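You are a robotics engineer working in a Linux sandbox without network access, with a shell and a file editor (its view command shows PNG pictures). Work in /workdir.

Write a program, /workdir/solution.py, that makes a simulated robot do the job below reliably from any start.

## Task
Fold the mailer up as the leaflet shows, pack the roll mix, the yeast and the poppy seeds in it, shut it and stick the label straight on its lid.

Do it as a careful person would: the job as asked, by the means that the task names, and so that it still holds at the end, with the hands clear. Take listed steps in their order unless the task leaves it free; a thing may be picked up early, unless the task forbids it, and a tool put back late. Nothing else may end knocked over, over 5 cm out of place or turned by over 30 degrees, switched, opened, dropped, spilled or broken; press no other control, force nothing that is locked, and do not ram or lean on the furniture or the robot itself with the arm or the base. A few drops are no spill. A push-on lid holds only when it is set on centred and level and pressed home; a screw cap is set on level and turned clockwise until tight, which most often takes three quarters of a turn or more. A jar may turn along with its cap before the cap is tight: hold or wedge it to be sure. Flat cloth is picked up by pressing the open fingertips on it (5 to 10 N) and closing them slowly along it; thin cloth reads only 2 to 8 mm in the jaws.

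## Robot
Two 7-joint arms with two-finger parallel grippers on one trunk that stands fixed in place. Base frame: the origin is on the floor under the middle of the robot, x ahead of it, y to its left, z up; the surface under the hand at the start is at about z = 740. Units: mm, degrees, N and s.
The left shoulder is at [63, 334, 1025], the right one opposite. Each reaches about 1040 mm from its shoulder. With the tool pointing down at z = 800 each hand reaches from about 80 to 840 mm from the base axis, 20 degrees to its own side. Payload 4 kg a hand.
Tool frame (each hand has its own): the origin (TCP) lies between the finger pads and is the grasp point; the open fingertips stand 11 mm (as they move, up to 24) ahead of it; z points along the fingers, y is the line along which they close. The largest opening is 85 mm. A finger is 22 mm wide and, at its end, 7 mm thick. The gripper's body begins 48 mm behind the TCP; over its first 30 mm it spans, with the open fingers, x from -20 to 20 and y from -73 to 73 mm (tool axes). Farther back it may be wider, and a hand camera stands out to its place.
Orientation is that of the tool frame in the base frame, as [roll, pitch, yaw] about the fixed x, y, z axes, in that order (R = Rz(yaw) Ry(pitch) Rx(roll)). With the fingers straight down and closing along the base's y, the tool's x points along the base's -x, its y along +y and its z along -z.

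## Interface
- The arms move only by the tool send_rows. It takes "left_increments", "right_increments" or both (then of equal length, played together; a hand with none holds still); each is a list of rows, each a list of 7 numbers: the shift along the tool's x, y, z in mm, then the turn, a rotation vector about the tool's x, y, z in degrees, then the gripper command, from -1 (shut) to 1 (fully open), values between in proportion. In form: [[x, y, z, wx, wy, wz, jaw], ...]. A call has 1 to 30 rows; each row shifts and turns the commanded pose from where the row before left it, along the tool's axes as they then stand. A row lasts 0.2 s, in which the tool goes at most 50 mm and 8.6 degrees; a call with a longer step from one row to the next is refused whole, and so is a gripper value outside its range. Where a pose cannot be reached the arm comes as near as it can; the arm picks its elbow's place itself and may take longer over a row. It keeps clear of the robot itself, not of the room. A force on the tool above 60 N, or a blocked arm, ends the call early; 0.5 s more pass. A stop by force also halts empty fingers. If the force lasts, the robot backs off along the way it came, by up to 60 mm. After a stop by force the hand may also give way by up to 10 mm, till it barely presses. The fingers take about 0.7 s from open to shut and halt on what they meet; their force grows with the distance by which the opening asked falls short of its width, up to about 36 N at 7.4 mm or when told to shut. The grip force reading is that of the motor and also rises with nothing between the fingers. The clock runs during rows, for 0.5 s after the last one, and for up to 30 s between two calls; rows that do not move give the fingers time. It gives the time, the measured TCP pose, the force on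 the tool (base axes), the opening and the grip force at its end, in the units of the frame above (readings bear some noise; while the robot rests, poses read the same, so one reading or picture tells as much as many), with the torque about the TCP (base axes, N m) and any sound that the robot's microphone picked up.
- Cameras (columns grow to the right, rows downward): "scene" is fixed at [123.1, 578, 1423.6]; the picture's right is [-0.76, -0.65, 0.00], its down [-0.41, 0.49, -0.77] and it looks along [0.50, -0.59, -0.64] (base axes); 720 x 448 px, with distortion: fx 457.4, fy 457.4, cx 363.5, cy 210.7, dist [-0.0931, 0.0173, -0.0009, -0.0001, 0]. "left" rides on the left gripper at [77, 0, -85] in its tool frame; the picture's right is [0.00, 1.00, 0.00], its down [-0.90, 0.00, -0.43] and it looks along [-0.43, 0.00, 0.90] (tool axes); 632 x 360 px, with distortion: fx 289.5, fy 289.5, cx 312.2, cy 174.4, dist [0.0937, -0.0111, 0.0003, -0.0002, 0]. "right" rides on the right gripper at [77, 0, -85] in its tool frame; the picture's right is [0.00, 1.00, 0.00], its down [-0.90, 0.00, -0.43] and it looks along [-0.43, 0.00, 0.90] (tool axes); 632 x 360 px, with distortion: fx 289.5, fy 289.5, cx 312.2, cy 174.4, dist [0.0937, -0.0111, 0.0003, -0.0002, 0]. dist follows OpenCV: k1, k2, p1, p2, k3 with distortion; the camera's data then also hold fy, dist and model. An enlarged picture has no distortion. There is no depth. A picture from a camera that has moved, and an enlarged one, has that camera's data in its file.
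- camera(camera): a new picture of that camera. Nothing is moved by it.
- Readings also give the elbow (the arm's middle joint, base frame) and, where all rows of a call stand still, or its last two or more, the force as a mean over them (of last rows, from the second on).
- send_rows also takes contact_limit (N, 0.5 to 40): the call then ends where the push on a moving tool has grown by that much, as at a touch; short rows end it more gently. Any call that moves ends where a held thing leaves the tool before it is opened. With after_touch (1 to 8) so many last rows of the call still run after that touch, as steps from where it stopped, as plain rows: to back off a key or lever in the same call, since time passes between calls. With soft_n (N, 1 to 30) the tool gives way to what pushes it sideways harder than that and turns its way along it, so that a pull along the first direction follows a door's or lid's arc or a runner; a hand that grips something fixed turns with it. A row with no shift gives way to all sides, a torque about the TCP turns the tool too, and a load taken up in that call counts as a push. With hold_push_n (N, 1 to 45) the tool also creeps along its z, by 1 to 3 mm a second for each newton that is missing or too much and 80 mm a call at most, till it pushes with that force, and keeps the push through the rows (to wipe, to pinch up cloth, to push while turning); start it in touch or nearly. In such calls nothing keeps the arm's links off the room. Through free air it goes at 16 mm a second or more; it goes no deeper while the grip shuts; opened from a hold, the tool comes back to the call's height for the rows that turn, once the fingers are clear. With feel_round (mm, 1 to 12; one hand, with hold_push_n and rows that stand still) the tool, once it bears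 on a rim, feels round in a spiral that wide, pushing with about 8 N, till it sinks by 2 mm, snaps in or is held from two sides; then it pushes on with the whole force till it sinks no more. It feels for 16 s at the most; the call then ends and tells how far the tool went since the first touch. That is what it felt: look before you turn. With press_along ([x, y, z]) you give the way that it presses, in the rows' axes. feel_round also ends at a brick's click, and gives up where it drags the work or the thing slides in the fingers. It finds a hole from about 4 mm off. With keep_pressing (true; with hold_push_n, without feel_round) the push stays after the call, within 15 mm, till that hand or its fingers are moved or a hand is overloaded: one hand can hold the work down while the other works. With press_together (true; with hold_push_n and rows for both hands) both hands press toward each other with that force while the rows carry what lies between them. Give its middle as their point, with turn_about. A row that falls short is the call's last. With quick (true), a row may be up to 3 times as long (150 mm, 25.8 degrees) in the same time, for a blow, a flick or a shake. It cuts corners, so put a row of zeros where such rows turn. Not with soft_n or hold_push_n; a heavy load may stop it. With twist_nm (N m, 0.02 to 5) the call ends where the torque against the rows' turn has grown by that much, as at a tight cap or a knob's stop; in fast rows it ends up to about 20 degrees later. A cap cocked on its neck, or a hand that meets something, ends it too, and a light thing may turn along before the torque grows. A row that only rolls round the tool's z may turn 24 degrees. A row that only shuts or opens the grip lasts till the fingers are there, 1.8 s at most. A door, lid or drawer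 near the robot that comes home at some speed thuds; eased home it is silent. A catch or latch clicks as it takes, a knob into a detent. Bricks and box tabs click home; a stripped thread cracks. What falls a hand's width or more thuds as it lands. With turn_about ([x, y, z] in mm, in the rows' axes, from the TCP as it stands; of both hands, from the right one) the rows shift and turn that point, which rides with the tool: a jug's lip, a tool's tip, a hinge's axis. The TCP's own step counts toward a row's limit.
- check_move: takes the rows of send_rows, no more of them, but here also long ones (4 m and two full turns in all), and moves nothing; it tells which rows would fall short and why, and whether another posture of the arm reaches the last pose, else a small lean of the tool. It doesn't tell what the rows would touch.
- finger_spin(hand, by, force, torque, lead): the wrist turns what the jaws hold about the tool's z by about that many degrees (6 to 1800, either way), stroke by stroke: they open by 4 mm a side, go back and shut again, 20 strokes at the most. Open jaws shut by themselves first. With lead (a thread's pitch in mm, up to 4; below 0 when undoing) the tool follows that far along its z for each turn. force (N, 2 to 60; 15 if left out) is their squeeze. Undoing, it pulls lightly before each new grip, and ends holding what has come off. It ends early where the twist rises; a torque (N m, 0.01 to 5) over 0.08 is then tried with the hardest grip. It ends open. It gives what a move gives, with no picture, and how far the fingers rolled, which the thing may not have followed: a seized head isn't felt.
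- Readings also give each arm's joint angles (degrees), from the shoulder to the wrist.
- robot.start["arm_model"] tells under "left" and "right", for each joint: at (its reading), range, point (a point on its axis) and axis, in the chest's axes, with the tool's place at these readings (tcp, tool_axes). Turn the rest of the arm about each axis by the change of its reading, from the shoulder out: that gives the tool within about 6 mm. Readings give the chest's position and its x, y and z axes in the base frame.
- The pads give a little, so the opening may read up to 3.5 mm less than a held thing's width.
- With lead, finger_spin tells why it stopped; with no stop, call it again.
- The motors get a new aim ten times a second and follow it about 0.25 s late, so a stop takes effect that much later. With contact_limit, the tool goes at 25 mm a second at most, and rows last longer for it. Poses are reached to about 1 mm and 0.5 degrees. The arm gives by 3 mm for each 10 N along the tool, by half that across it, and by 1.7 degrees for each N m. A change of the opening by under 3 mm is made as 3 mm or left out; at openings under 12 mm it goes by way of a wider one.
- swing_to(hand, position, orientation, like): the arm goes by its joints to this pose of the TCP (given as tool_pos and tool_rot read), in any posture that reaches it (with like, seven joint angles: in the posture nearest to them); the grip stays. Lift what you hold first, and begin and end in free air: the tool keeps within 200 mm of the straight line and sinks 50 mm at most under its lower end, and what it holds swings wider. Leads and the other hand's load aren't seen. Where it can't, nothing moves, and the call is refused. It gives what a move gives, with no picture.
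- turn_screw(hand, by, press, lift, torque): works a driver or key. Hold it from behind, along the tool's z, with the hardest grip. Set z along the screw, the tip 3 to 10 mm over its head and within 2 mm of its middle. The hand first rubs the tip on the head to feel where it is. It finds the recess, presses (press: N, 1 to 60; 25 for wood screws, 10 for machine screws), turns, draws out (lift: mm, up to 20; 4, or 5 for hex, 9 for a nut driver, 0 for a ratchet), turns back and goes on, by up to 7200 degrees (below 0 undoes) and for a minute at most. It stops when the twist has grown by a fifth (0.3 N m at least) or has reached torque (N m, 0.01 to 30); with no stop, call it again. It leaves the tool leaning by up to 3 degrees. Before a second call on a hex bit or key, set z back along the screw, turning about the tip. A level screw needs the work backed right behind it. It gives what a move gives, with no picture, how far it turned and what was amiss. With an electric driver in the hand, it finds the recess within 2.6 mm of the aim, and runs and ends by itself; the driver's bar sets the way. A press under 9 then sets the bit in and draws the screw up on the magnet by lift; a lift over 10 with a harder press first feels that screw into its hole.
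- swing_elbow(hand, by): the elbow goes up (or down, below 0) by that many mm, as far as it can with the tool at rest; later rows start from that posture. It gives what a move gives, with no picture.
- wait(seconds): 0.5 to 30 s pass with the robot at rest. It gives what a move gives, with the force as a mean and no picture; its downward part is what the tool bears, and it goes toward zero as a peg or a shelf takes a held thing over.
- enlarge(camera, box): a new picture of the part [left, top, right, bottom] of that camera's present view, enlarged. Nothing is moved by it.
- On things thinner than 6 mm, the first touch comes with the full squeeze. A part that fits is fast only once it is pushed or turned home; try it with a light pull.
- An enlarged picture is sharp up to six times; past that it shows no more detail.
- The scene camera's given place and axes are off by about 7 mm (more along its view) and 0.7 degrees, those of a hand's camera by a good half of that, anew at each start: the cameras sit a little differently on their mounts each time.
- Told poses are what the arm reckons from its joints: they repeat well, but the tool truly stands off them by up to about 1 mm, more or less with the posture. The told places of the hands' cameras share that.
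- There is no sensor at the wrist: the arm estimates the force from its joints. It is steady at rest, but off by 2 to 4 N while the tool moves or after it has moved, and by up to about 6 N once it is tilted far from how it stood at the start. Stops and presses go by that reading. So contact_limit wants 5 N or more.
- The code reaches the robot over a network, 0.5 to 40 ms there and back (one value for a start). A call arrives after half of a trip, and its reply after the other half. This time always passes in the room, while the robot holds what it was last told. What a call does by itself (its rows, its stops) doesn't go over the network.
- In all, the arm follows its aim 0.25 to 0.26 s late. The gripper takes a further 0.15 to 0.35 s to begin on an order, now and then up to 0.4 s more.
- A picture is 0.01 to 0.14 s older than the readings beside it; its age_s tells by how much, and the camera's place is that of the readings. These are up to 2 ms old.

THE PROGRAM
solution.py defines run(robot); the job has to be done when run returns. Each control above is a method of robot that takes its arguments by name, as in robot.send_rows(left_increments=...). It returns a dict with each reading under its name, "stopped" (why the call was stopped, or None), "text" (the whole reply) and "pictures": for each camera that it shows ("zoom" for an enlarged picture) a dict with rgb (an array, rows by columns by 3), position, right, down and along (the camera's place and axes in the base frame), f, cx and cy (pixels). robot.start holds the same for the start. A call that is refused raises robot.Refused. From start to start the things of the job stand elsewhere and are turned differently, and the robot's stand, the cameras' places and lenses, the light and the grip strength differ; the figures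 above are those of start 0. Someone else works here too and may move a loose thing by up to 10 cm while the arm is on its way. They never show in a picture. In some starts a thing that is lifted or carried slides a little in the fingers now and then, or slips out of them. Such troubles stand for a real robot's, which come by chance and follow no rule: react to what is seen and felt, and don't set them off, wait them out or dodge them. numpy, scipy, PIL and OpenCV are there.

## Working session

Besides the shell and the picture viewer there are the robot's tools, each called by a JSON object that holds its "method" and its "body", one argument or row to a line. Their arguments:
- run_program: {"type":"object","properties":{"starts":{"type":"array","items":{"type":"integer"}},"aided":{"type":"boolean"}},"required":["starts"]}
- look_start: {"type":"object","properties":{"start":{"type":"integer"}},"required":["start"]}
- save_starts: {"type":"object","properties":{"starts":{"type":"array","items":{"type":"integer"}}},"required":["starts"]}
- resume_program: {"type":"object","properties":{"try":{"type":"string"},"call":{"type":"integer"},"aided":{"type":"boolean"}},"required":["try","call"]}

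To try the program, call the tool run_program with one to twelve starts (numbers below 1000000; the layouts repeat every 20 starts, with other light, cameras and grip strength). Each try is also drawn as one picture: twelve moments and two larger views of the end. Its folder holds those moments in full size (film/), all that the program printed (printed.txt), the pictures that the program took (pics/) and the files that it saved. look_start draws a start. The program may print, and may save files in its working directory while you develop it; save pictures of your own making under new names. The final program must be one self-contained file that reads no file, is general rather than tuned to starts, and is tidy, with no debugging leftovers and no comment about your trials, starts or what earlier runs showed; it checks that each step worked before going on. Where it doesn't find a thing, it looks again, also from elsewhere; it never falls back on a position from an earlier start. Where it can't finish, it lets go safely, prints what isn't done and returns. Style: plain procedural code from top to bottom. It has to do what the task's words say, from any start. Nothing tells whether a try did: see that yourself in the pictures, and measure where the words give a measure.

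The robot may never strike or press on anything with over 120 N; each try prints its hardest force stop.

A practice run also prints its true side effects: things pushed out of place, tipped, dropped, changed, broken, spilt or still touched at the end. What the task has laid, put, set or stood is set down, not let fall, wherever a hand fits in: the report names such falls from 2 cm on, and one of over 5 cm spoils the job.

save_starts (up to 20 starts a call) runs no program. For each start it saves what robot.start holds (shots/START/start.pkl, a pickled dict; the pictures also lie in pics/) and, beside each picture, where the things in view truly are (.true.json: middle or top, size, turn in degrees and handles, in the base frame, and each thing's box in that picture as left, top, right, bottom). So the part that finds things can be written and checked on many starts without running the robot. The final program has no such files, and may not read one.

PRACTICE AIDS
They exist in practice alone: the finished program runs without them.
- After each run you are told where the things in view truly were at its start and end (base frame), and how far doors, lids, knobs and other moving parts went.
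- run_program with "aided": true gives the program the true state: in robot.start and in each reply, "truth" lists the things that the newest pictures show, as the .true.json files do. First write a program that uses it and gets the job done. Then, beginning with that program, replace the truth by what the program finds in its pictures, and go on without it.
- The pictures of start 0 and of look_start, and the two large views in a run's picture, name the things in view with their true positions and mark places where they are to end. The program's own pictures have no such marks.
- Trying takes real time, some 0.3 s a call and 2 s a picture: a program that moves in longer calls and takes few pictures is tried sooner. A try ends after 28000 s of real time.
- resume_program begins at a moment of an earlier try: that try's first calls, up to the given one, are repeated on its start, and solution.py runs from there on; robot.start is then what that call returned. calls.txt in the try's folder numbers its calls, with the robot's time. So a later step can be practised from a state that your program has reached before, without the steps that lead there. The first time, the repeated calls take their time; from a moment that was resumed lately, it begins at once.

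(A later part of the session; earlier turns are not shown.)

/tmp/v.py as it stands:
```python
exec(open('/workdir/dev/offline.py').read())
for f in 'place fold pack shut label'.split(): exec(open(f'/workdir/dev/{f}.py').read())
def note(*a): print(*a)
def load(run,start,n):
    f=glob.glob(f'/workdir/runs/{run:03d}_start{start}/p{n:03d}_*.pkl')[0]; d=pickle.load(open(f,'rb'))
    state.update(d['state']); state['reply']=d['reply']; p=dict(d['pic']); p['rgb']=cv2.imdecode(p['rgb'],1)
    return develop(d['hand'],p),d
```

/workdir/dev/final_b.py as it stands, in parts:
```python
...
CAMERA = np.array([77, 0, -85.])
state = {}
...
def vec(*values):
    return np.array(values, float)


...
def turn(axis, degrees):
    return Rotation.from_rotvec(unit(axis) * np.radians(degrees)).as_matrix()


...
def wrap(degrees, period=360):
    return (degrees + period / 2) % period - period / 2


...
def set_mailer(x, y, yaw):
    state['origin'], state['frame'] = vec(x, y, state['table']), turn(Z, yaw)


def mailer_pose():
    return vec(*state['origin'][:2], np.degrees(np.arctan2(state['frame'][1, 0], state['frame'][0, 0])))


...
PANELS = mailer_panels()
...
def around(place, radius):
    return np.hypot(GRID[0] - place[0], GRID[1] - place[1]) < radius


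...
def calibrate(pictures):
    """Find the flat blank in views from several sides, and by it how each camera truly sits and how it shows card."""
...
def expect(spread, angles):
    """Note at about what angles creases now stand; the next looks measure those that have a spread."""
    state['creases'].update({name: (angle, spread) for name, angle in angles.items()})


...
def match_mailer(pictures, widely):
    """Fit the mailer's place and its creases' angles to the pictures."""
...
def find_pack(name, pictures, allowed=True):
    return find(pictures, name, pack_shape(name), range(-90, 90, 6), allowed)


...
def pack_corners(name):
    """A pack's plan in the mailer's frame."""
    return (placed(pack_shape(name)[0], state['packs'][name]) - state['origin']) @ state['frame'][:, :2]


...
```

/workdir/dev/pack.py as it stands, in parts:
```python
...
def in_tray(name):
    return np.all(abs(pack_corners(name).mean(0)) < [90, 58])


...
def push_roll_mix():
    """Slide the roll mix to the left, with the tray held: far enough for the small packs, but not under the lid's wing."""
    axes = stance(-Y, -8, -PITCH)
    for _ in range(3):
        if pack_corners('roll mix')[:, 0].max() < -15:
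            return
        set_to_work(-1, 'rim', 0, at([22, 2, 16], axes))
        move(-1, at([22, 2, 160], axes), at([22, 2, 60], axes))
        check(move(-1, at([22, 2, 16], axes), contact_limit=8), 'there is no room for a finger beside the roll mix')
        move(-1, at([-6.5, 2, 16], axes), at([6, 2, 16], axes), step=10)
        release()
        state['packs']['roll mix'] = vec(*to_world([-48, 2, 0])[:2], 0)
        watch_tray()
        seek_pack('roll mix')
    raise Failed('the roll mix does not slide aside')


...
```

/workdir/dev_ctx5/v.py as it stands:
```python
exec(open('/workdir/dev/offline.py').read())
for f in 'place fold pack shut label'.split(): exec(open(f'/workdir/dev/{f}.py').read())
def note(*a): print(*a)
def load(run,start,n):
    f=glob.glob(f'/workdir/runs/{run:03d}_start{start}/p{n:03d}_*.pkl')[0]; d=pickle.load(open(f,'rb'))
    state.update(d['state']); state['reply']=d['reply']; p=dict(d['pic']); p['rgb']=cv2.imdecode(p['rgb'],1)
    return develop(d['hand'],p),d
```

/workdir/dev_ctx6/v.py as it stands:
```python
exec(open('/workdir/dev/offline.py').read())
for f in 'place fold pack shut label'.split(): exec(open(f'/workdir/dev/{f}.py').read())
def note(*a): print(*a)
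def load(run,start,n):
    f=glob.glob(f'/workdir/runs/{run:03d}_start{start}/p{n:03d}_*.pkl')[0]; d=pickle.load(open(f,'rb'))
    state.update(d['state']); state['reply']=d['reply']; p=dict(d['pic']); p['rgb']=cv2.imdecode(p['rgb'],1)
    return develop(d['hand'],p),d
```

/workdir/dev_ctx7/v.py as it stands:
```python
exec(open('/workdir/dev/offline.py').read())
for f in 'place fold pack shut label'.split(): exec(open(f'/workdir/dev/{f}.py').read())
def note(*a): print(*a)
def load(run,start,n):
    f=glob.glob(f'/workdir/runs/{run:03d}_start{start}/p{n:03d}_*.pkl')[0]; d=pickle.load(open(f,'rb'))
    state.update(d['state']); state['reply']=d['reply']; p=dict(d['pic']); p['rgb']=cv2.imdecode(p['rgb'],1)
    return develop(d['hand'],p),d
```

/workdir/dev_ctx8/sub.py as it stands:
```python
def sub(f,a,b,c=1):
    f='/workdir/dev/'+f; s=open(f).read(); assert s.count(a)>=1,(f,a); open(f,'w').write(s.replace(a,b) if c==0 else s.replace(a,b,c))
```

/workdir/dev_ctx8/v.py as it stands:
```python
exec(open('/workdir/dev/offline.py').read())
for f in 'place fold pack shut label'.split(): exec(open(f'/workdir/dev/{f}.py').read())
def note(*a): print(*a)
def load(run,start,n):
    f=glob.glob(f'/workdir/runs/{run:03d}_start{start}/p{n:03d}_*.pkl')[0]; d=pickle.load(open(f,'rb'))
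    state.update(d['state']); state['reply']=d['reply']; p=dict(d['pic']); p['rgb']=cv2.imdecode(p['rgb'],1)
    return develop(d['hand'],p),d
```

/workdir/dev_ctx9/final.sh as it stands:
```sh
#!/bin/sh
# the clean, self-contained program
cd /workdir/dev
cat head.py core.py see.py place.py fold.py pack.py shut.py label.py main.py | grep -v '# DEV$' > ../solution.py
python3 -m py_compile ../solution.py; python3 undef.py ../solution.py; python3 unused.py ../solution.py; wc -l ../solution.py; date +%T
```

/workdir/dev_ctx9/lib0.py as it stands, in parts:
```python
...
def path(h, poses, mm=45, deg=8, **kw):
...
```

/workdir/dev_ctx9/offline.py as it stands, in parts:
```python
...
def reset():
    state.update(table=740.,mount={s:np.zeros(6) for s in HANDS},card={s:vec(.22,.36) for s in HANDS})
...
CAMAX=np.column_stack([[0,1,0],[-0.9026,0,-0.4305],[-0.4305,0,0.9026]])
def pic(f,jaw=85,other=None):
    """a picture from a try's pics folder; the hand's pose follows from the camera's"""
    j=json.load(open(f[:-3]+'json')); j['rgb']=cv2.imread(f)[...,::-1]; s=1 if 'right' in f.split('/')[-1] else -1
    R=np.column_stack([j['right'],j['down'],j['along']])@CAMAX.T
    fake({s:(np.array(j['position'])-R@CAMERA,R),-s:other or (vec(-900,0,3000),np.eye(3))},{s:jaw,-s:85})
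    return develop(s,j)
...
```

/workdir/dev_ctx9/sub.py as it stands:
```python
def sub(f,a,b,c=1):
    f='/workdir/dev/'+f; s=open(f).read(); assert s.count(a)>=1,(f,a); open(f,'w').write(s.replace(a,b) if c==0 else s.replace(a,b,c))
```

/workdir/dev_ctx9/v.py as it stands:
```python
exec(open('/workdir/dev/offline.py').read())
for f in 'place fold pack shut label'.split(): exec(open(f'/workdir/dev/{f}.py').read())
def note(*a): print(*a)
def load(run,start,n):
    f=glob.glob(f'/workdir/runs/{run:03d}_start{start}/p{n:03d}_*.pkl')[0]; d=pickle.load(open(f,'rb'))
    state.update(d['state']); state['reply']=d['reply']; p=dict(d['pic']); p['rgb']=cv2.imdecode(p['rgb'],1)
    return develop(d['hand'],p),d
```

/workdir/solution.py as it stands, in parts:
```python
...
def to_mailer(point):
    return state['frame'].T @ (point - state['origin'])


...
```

View /tmp/a.png

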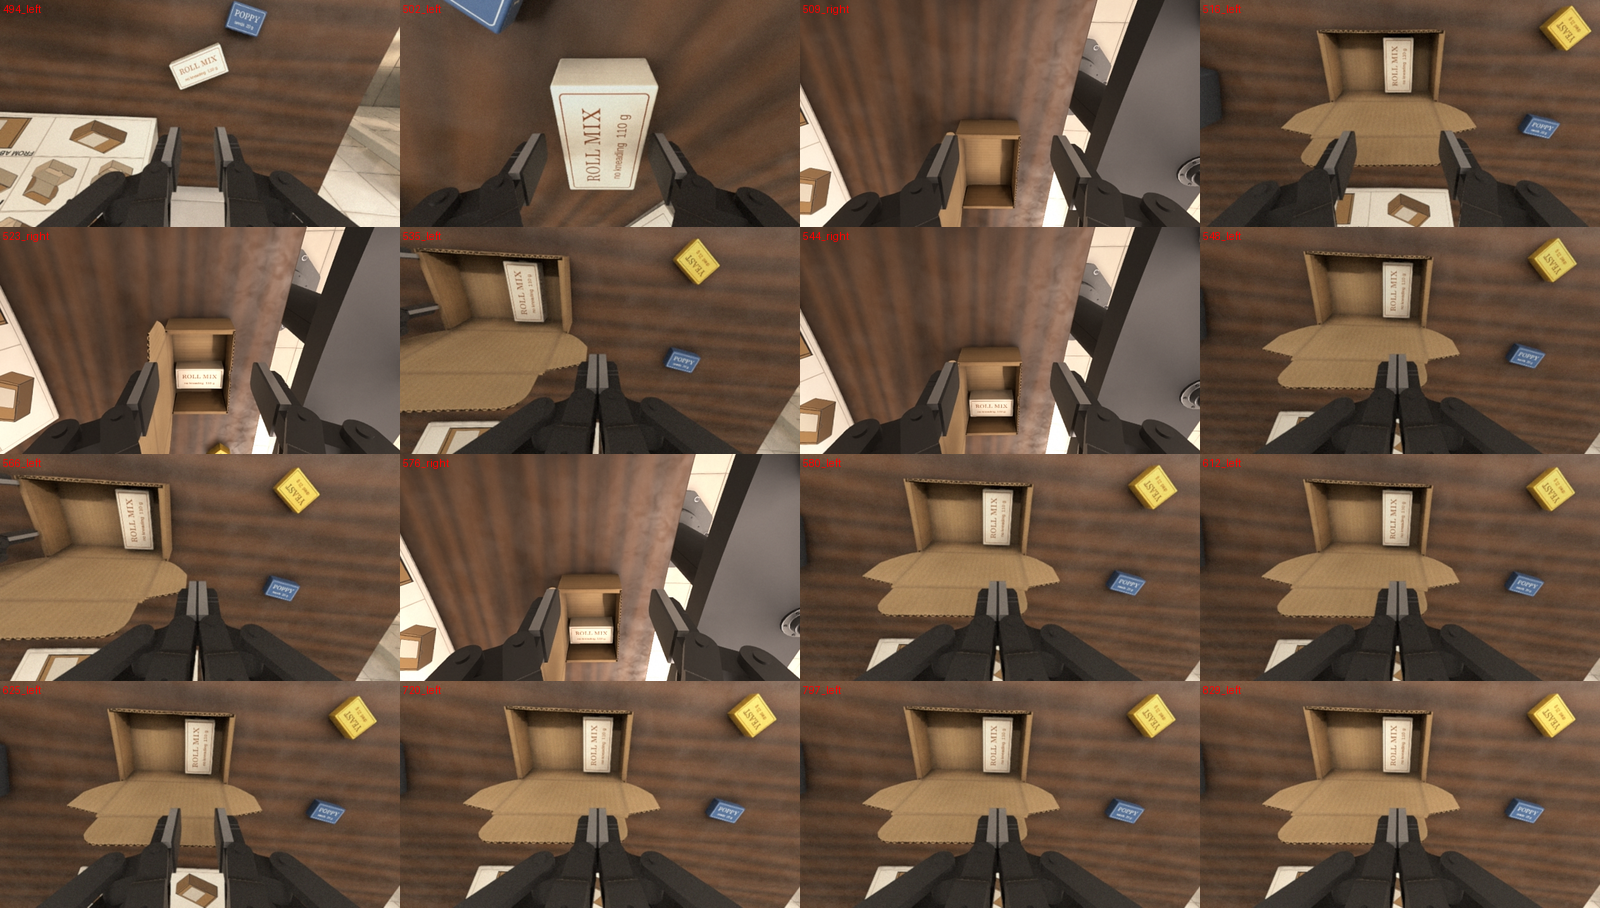

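```bash
cd /workdir; cat > /tmp/e.py <<'E'
exec(open('/workdir/dev/v.py').read())
import os
def note(*a): pass
def found_note(*a): state['fn']=a
def files(d): return sorted([f for f in glob.glob(d+'/pics/*_[lr]*.png') if '/000_' not in f],key=lambda f:int(os.path.basename(f).split('_')[0]))
def setup(d):
    reset(); state.update(hold=None,creases={},packs={}); F=files(d); calibrate([pic(f) for f in F[:6]]); return F
def tray():
    expect(0,{k:90 for k in PANELS if 'wall' in k or 'ear' in k}); expect(0,{'front':89,'back':89})
if __name__=='__main__':
  d='/workdir/runs/067_start254'; F=setup(d); print(state['mount']); tray()
  P=lambda n,jaw: pic([f for f in F if os.path.basename(f).startswith(f'{n}_')][0],jaw)
  for r,l in ((509,516),(544,548),(576,580),(608,612),(621,625),(716,720),(793,797),(825,829),(838,842)):
    p=P(r,62); R=p['axes']@CAMAX.T; tcp=p['position']-R@CAMERA; yaw=np.degrees(np.arctan2(R[1,0],R[0,0])); o=tcp-turn(Z,yaw)@vec(215,-20,0); set_mailer(o[0],o[1],yaw)
    ok=match_mailer([p],False); a=mailer_pose(); q=P(l,0); pl=find_pack('roll mix',[q],around(state['origin'],170)); state['packs']['roll mix']=pl
    c=pack_corners('roll mix'); ok2=match_mailer([q],False); c2=pack_corners('roll mix')
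    print(r,ok,a,'pack',c.mean(0),round(wrap(pl[2]-a[2]-90,180),1),'max u',c[:,0].max().round(1),'| by left',ok2,mailer_pose(),c2[:,0].max().round(1),np.round(state['fn'][2:4],2))
E
python3 /tmp/e.py; grep -h "packed roll mix" runs/06[0-5]*/log.txt | cut -c1-150
```

```text
{1: array([-3.1, -0.5,  1.7, -0.5,  0.1, -0.1]), -1: array([-2.4,  3.1,  1.1,  0.3,  0.1,  0.1])}
509 True [425.1  -8.2 -89.5] pack [-35.8 -27.1] 0.6 max u 3.5 | by left True [423.7 -11.5 -88.6] -0.1 [0.8 0.8]
544 True [425.9  -7.8 -89.2] pack [-53.1 -20.1] 1.0 max u -13.7 | by left True [422.8 -11.2 -88.3] -17.8 [0.8 0.8]
576 True [425.7  -8.  -89.5] pack [-53.2 -20. ] 1.1 max u -13.7 | by left True [422.8 -11.3 -88.4] -17.7 [0.8 0.8]
608 True [426.   -7.8 -89. ] pack [-53.5 -30.1] 0.7 max u -14.2 | by left True [422.4 -11.  -88.4] -17.8 [0.8 0.8]
621 True [425.9  -7.7 -89. ] pack [-53.4 -29.7] 0.6 max u -14.1 | by left True [422.7 -11.  -88.4] -17.8 [0.8 0.8]
716 True [425.2  -8.2 -89.3] pack [-53.7 -20. ] 1.1 max u -14.2 | by left True [422.5 -11.2 -88.2] -17.9 [0.8 0.8]
793 True [425.9  -7.2 -88.8] pack [-53.3 -20.5] 0.7 max u -14.0 | by left True [422.4 -11.  -88.1] -18.2 [0.8 0.8]
825 True [425.8  -7.8 -88.9] pack [-53.7 -29.9] 0.8 max u -14.3 | by left True [422.7 -11.2 -88.1] -18.3 [0.8 0.8]
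838 True [425.3  -8.2 -89.2] pack [-53.9 -29.6] 1.2 max u -14.4 | by left True [422.5 -11.1 -88.1] -18.2 [0.8 0.8]
860 packed roll mix true [417.0, 65.0, 759.0] 179.0 in mailer [-49.3   0.3  19. ] 90 tilt 0
819 packed roll mix true [421.0, 109.0, 759.0] 178.0 in mailer [-46.9   2.7  19. ] 90 tilt 0
897 packed roll mix true [479.0, 126.0, 759.0] -2.0 in mailer [-48.4   1.1  19. ] -90 tilt 0
878 packed roll mix true [420.0, 39.0, 759.0] -178.0 in mailer [-45.2  -1.5  19. ] -90 tilt 0
760 packed roll mix true [423.0, 18.0, 759.0] 2.0 in mailer [-47.2   1.7  19. ] 90 tilt 0
740 packed roll mix true [515.0, 69.0, 759.0] 178.0 in mailer [-48.9   2.8  19. ] 89 tilt 0
785 packed roll mix true [462.0, 79.0, 759.0] -178.0 in mailer [-48.6   1.7  19. ] 90 tilt 0
785 packed roll mix true [476.0, 153.0, 759.0] 1.0 in mailer [-46.   1.  19.] -90 tilt 0
755 packed roll mix true [519.0, 68.0, 759.0] 179.0 in mailer [-49.6   3.2  19. ] 90 tilt 0
706 packed roll mix true [467.0, 10.0, 759.0] -1.0 in mailer [-46.    3.9  19. ] 88 tilt 0
812 packed roll mix true [425.0, 107.0, 759.0] -3.0 in mailer [-48.7   3.   19. ] 90 tilt 0
775 packed roll mix true [471.0, 73.0, 759.0] -178.0 in mailer [-45.9   2.   19. ] -90 tilt 0
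779 packed roll mix true [428.0, 77.0, 759.0] 174.0 in mailer [-48.1   4.3  19. ] 88 tilt 0
779 packed roll mix true [438.0, 71.0, 759.0] 177.0 in mailer [-46.9   0.5  19. ] -90 tilt 0
779 packed roll mix true [522.0, 65.0, 759.0] 177.0 in mailer [-48.8   2.5  19. ] 89 tilt 0
726 packed roll mix true [427.0, 75.0, 759.0] 175.0 in mailer [-48.6   3.8  19. ] 89 tilt 0
763 packed roll mix true [473.0, 68.0, 759.0] 176.0 in mailer [-47.5   5.4  19. ] 89 tilt 0
797 packed roll mix true [519.0, 80.0, 759.0] 1.0 in mailer [-47.4   1.7  19. ] -90 tilt 0
759 packed roll mix true [423.0, 23.0, 759.0] -1.0 in mailer [-47.4   4.9  19. ] 89 tilt 0
708 packed roll mix true [423.0, 77.0, 759.0] 180.0 in mailer [-49.    4.4  19. ] 89 tilt 0
820 packed roll mix true [477.0, 150.0, 759.0] -4.0 in mailer [-48.7   4.   19. ] 88 tilt 0
851 packed roll mix true [425.0, 43.0, 759.0] -180.0 in mailer [-47.8   3.7  19. ] 87 tilt 0
```

```bash
cd /workdir; cat > dev/ends.py <<'E'
# montage: last picture of the packed tray and last picture of the label, for each try of a run
import sys,glob,os,cv2,numpy as np
rows=[]
for d in sorted(glob.glob(f'/workdir/runs/{int(sys.argv[1]):03d}_*')):
    F=sorted([f for f in glob.glob(d+'/pics/*_[lr]*.png')],key=lambda f:int(os.path.basename(f).split('_')[0]))
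    import json
    # the left wing's view is the last left picture before the long series of right ones
    names=''.join('L' if 'left' in os.path.basename(f) else 'R' for f in F); k=names.rfind('LLLRRRRR')
    pick=[F[k] if k>=0 else F[-1],F[-1]]; ims=[]
    for f in pick:
        im=cv2.imread(f)[0:300,130:500]; cv2.putText(im,d.split('start')[-1],(4,18),0,.6,(0,0,255),2); ims.append(im)
    rows.append(np.vstack(ims))
while len(rows)%4: rows.append(rows[0]*0)
cv2.imwrite('/tmp/a.png',np.vstack([np.hstack(rows[i:i+4]) for i in range(0,len(rows),4)]))
E
python3 dev/ends.py 67
```

```text
(no output)
```

View /tmp/a.png

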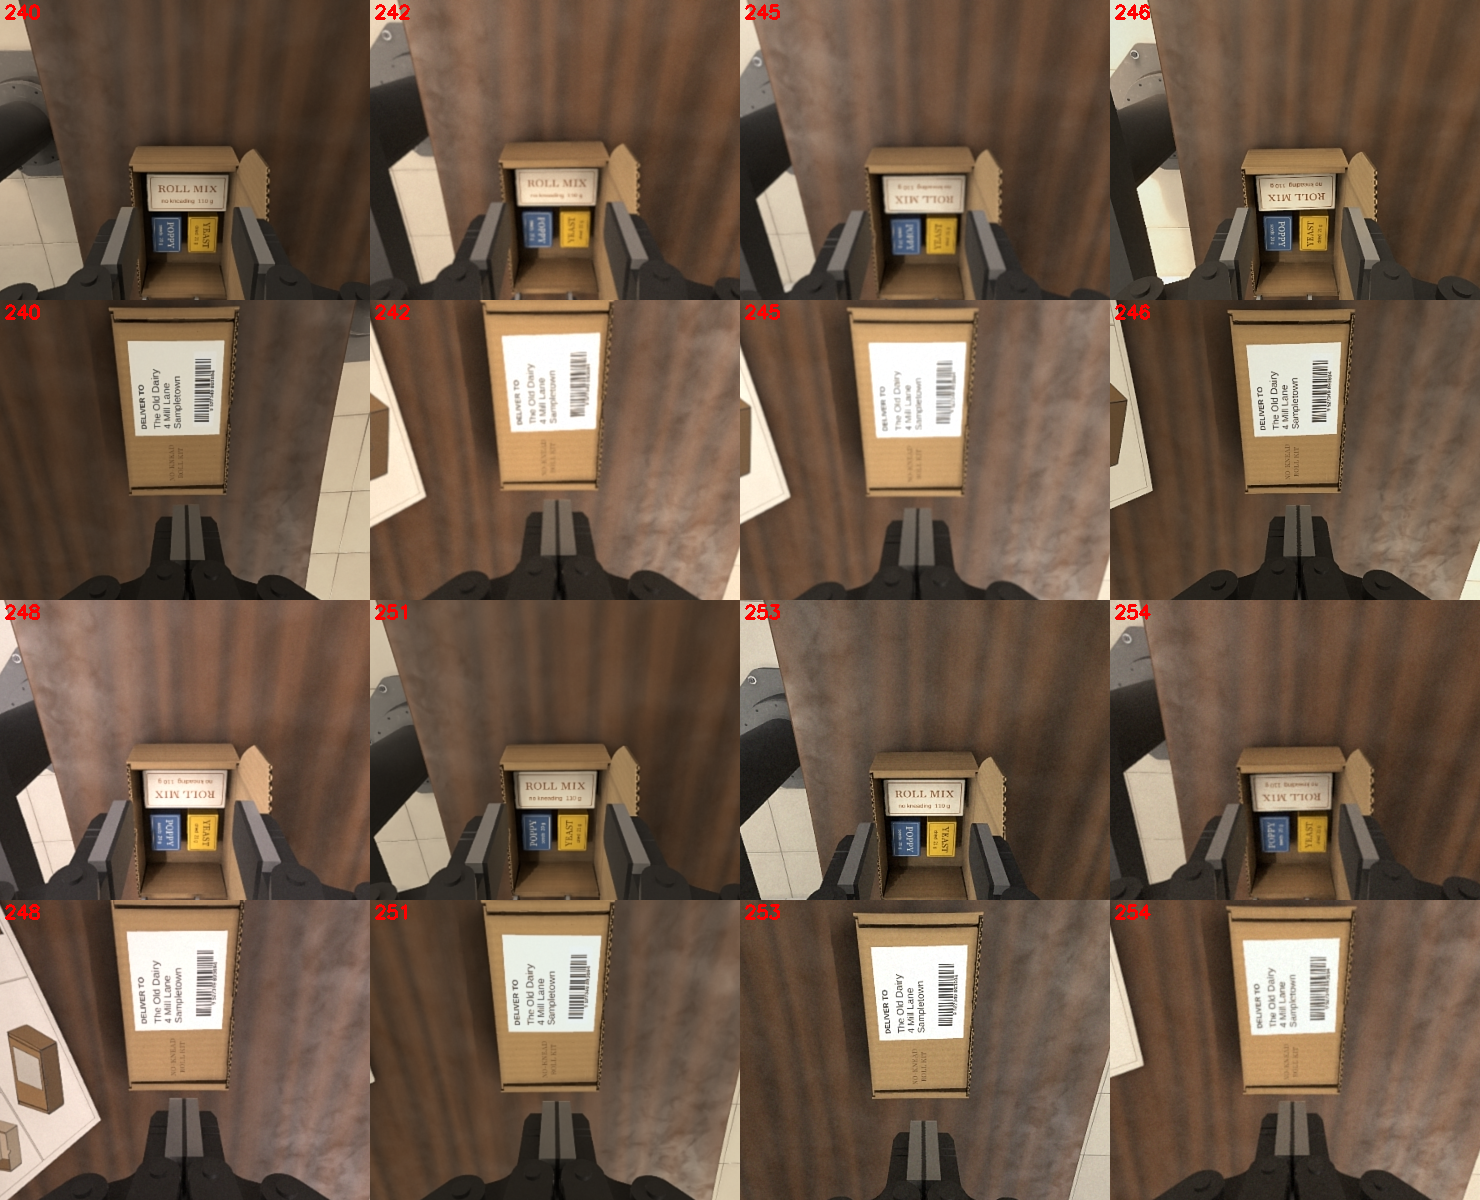

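```bash
cd /workdir/dev; cat > /tmp/ed.py <<'E'
from sub import sub
sub('pack.py',"[:, 0].max() < -15:","[:, 0].max() < -10:")
sub('pack.py',"return np.all(abs(pack_corners(name).mean(0)) < [90, 58])","return np.all(abs(to_mailer(vec(*state['packs'][name][:2], 0))[:2]) < [90, 58])")
E
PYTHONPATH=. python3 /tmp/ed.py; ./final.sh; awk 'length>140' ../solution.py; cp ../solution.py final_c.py
```

```text
long lines 2 145
1668 ../solution.py
12:21:27
              'tuck': ('lid', (0, 231.7), X, [(-82, 231.7), (82, 231.7), (82, 262), (76, 277), (61, 283), (-61, 283), (-76, 277), (-82, 262)])}
    values, doubt, matched = fit(pictures, 'card', lambda v: [project(picture, solids(v)) for picture in pictures], values, spread, (8, 5, 3, 3))
```

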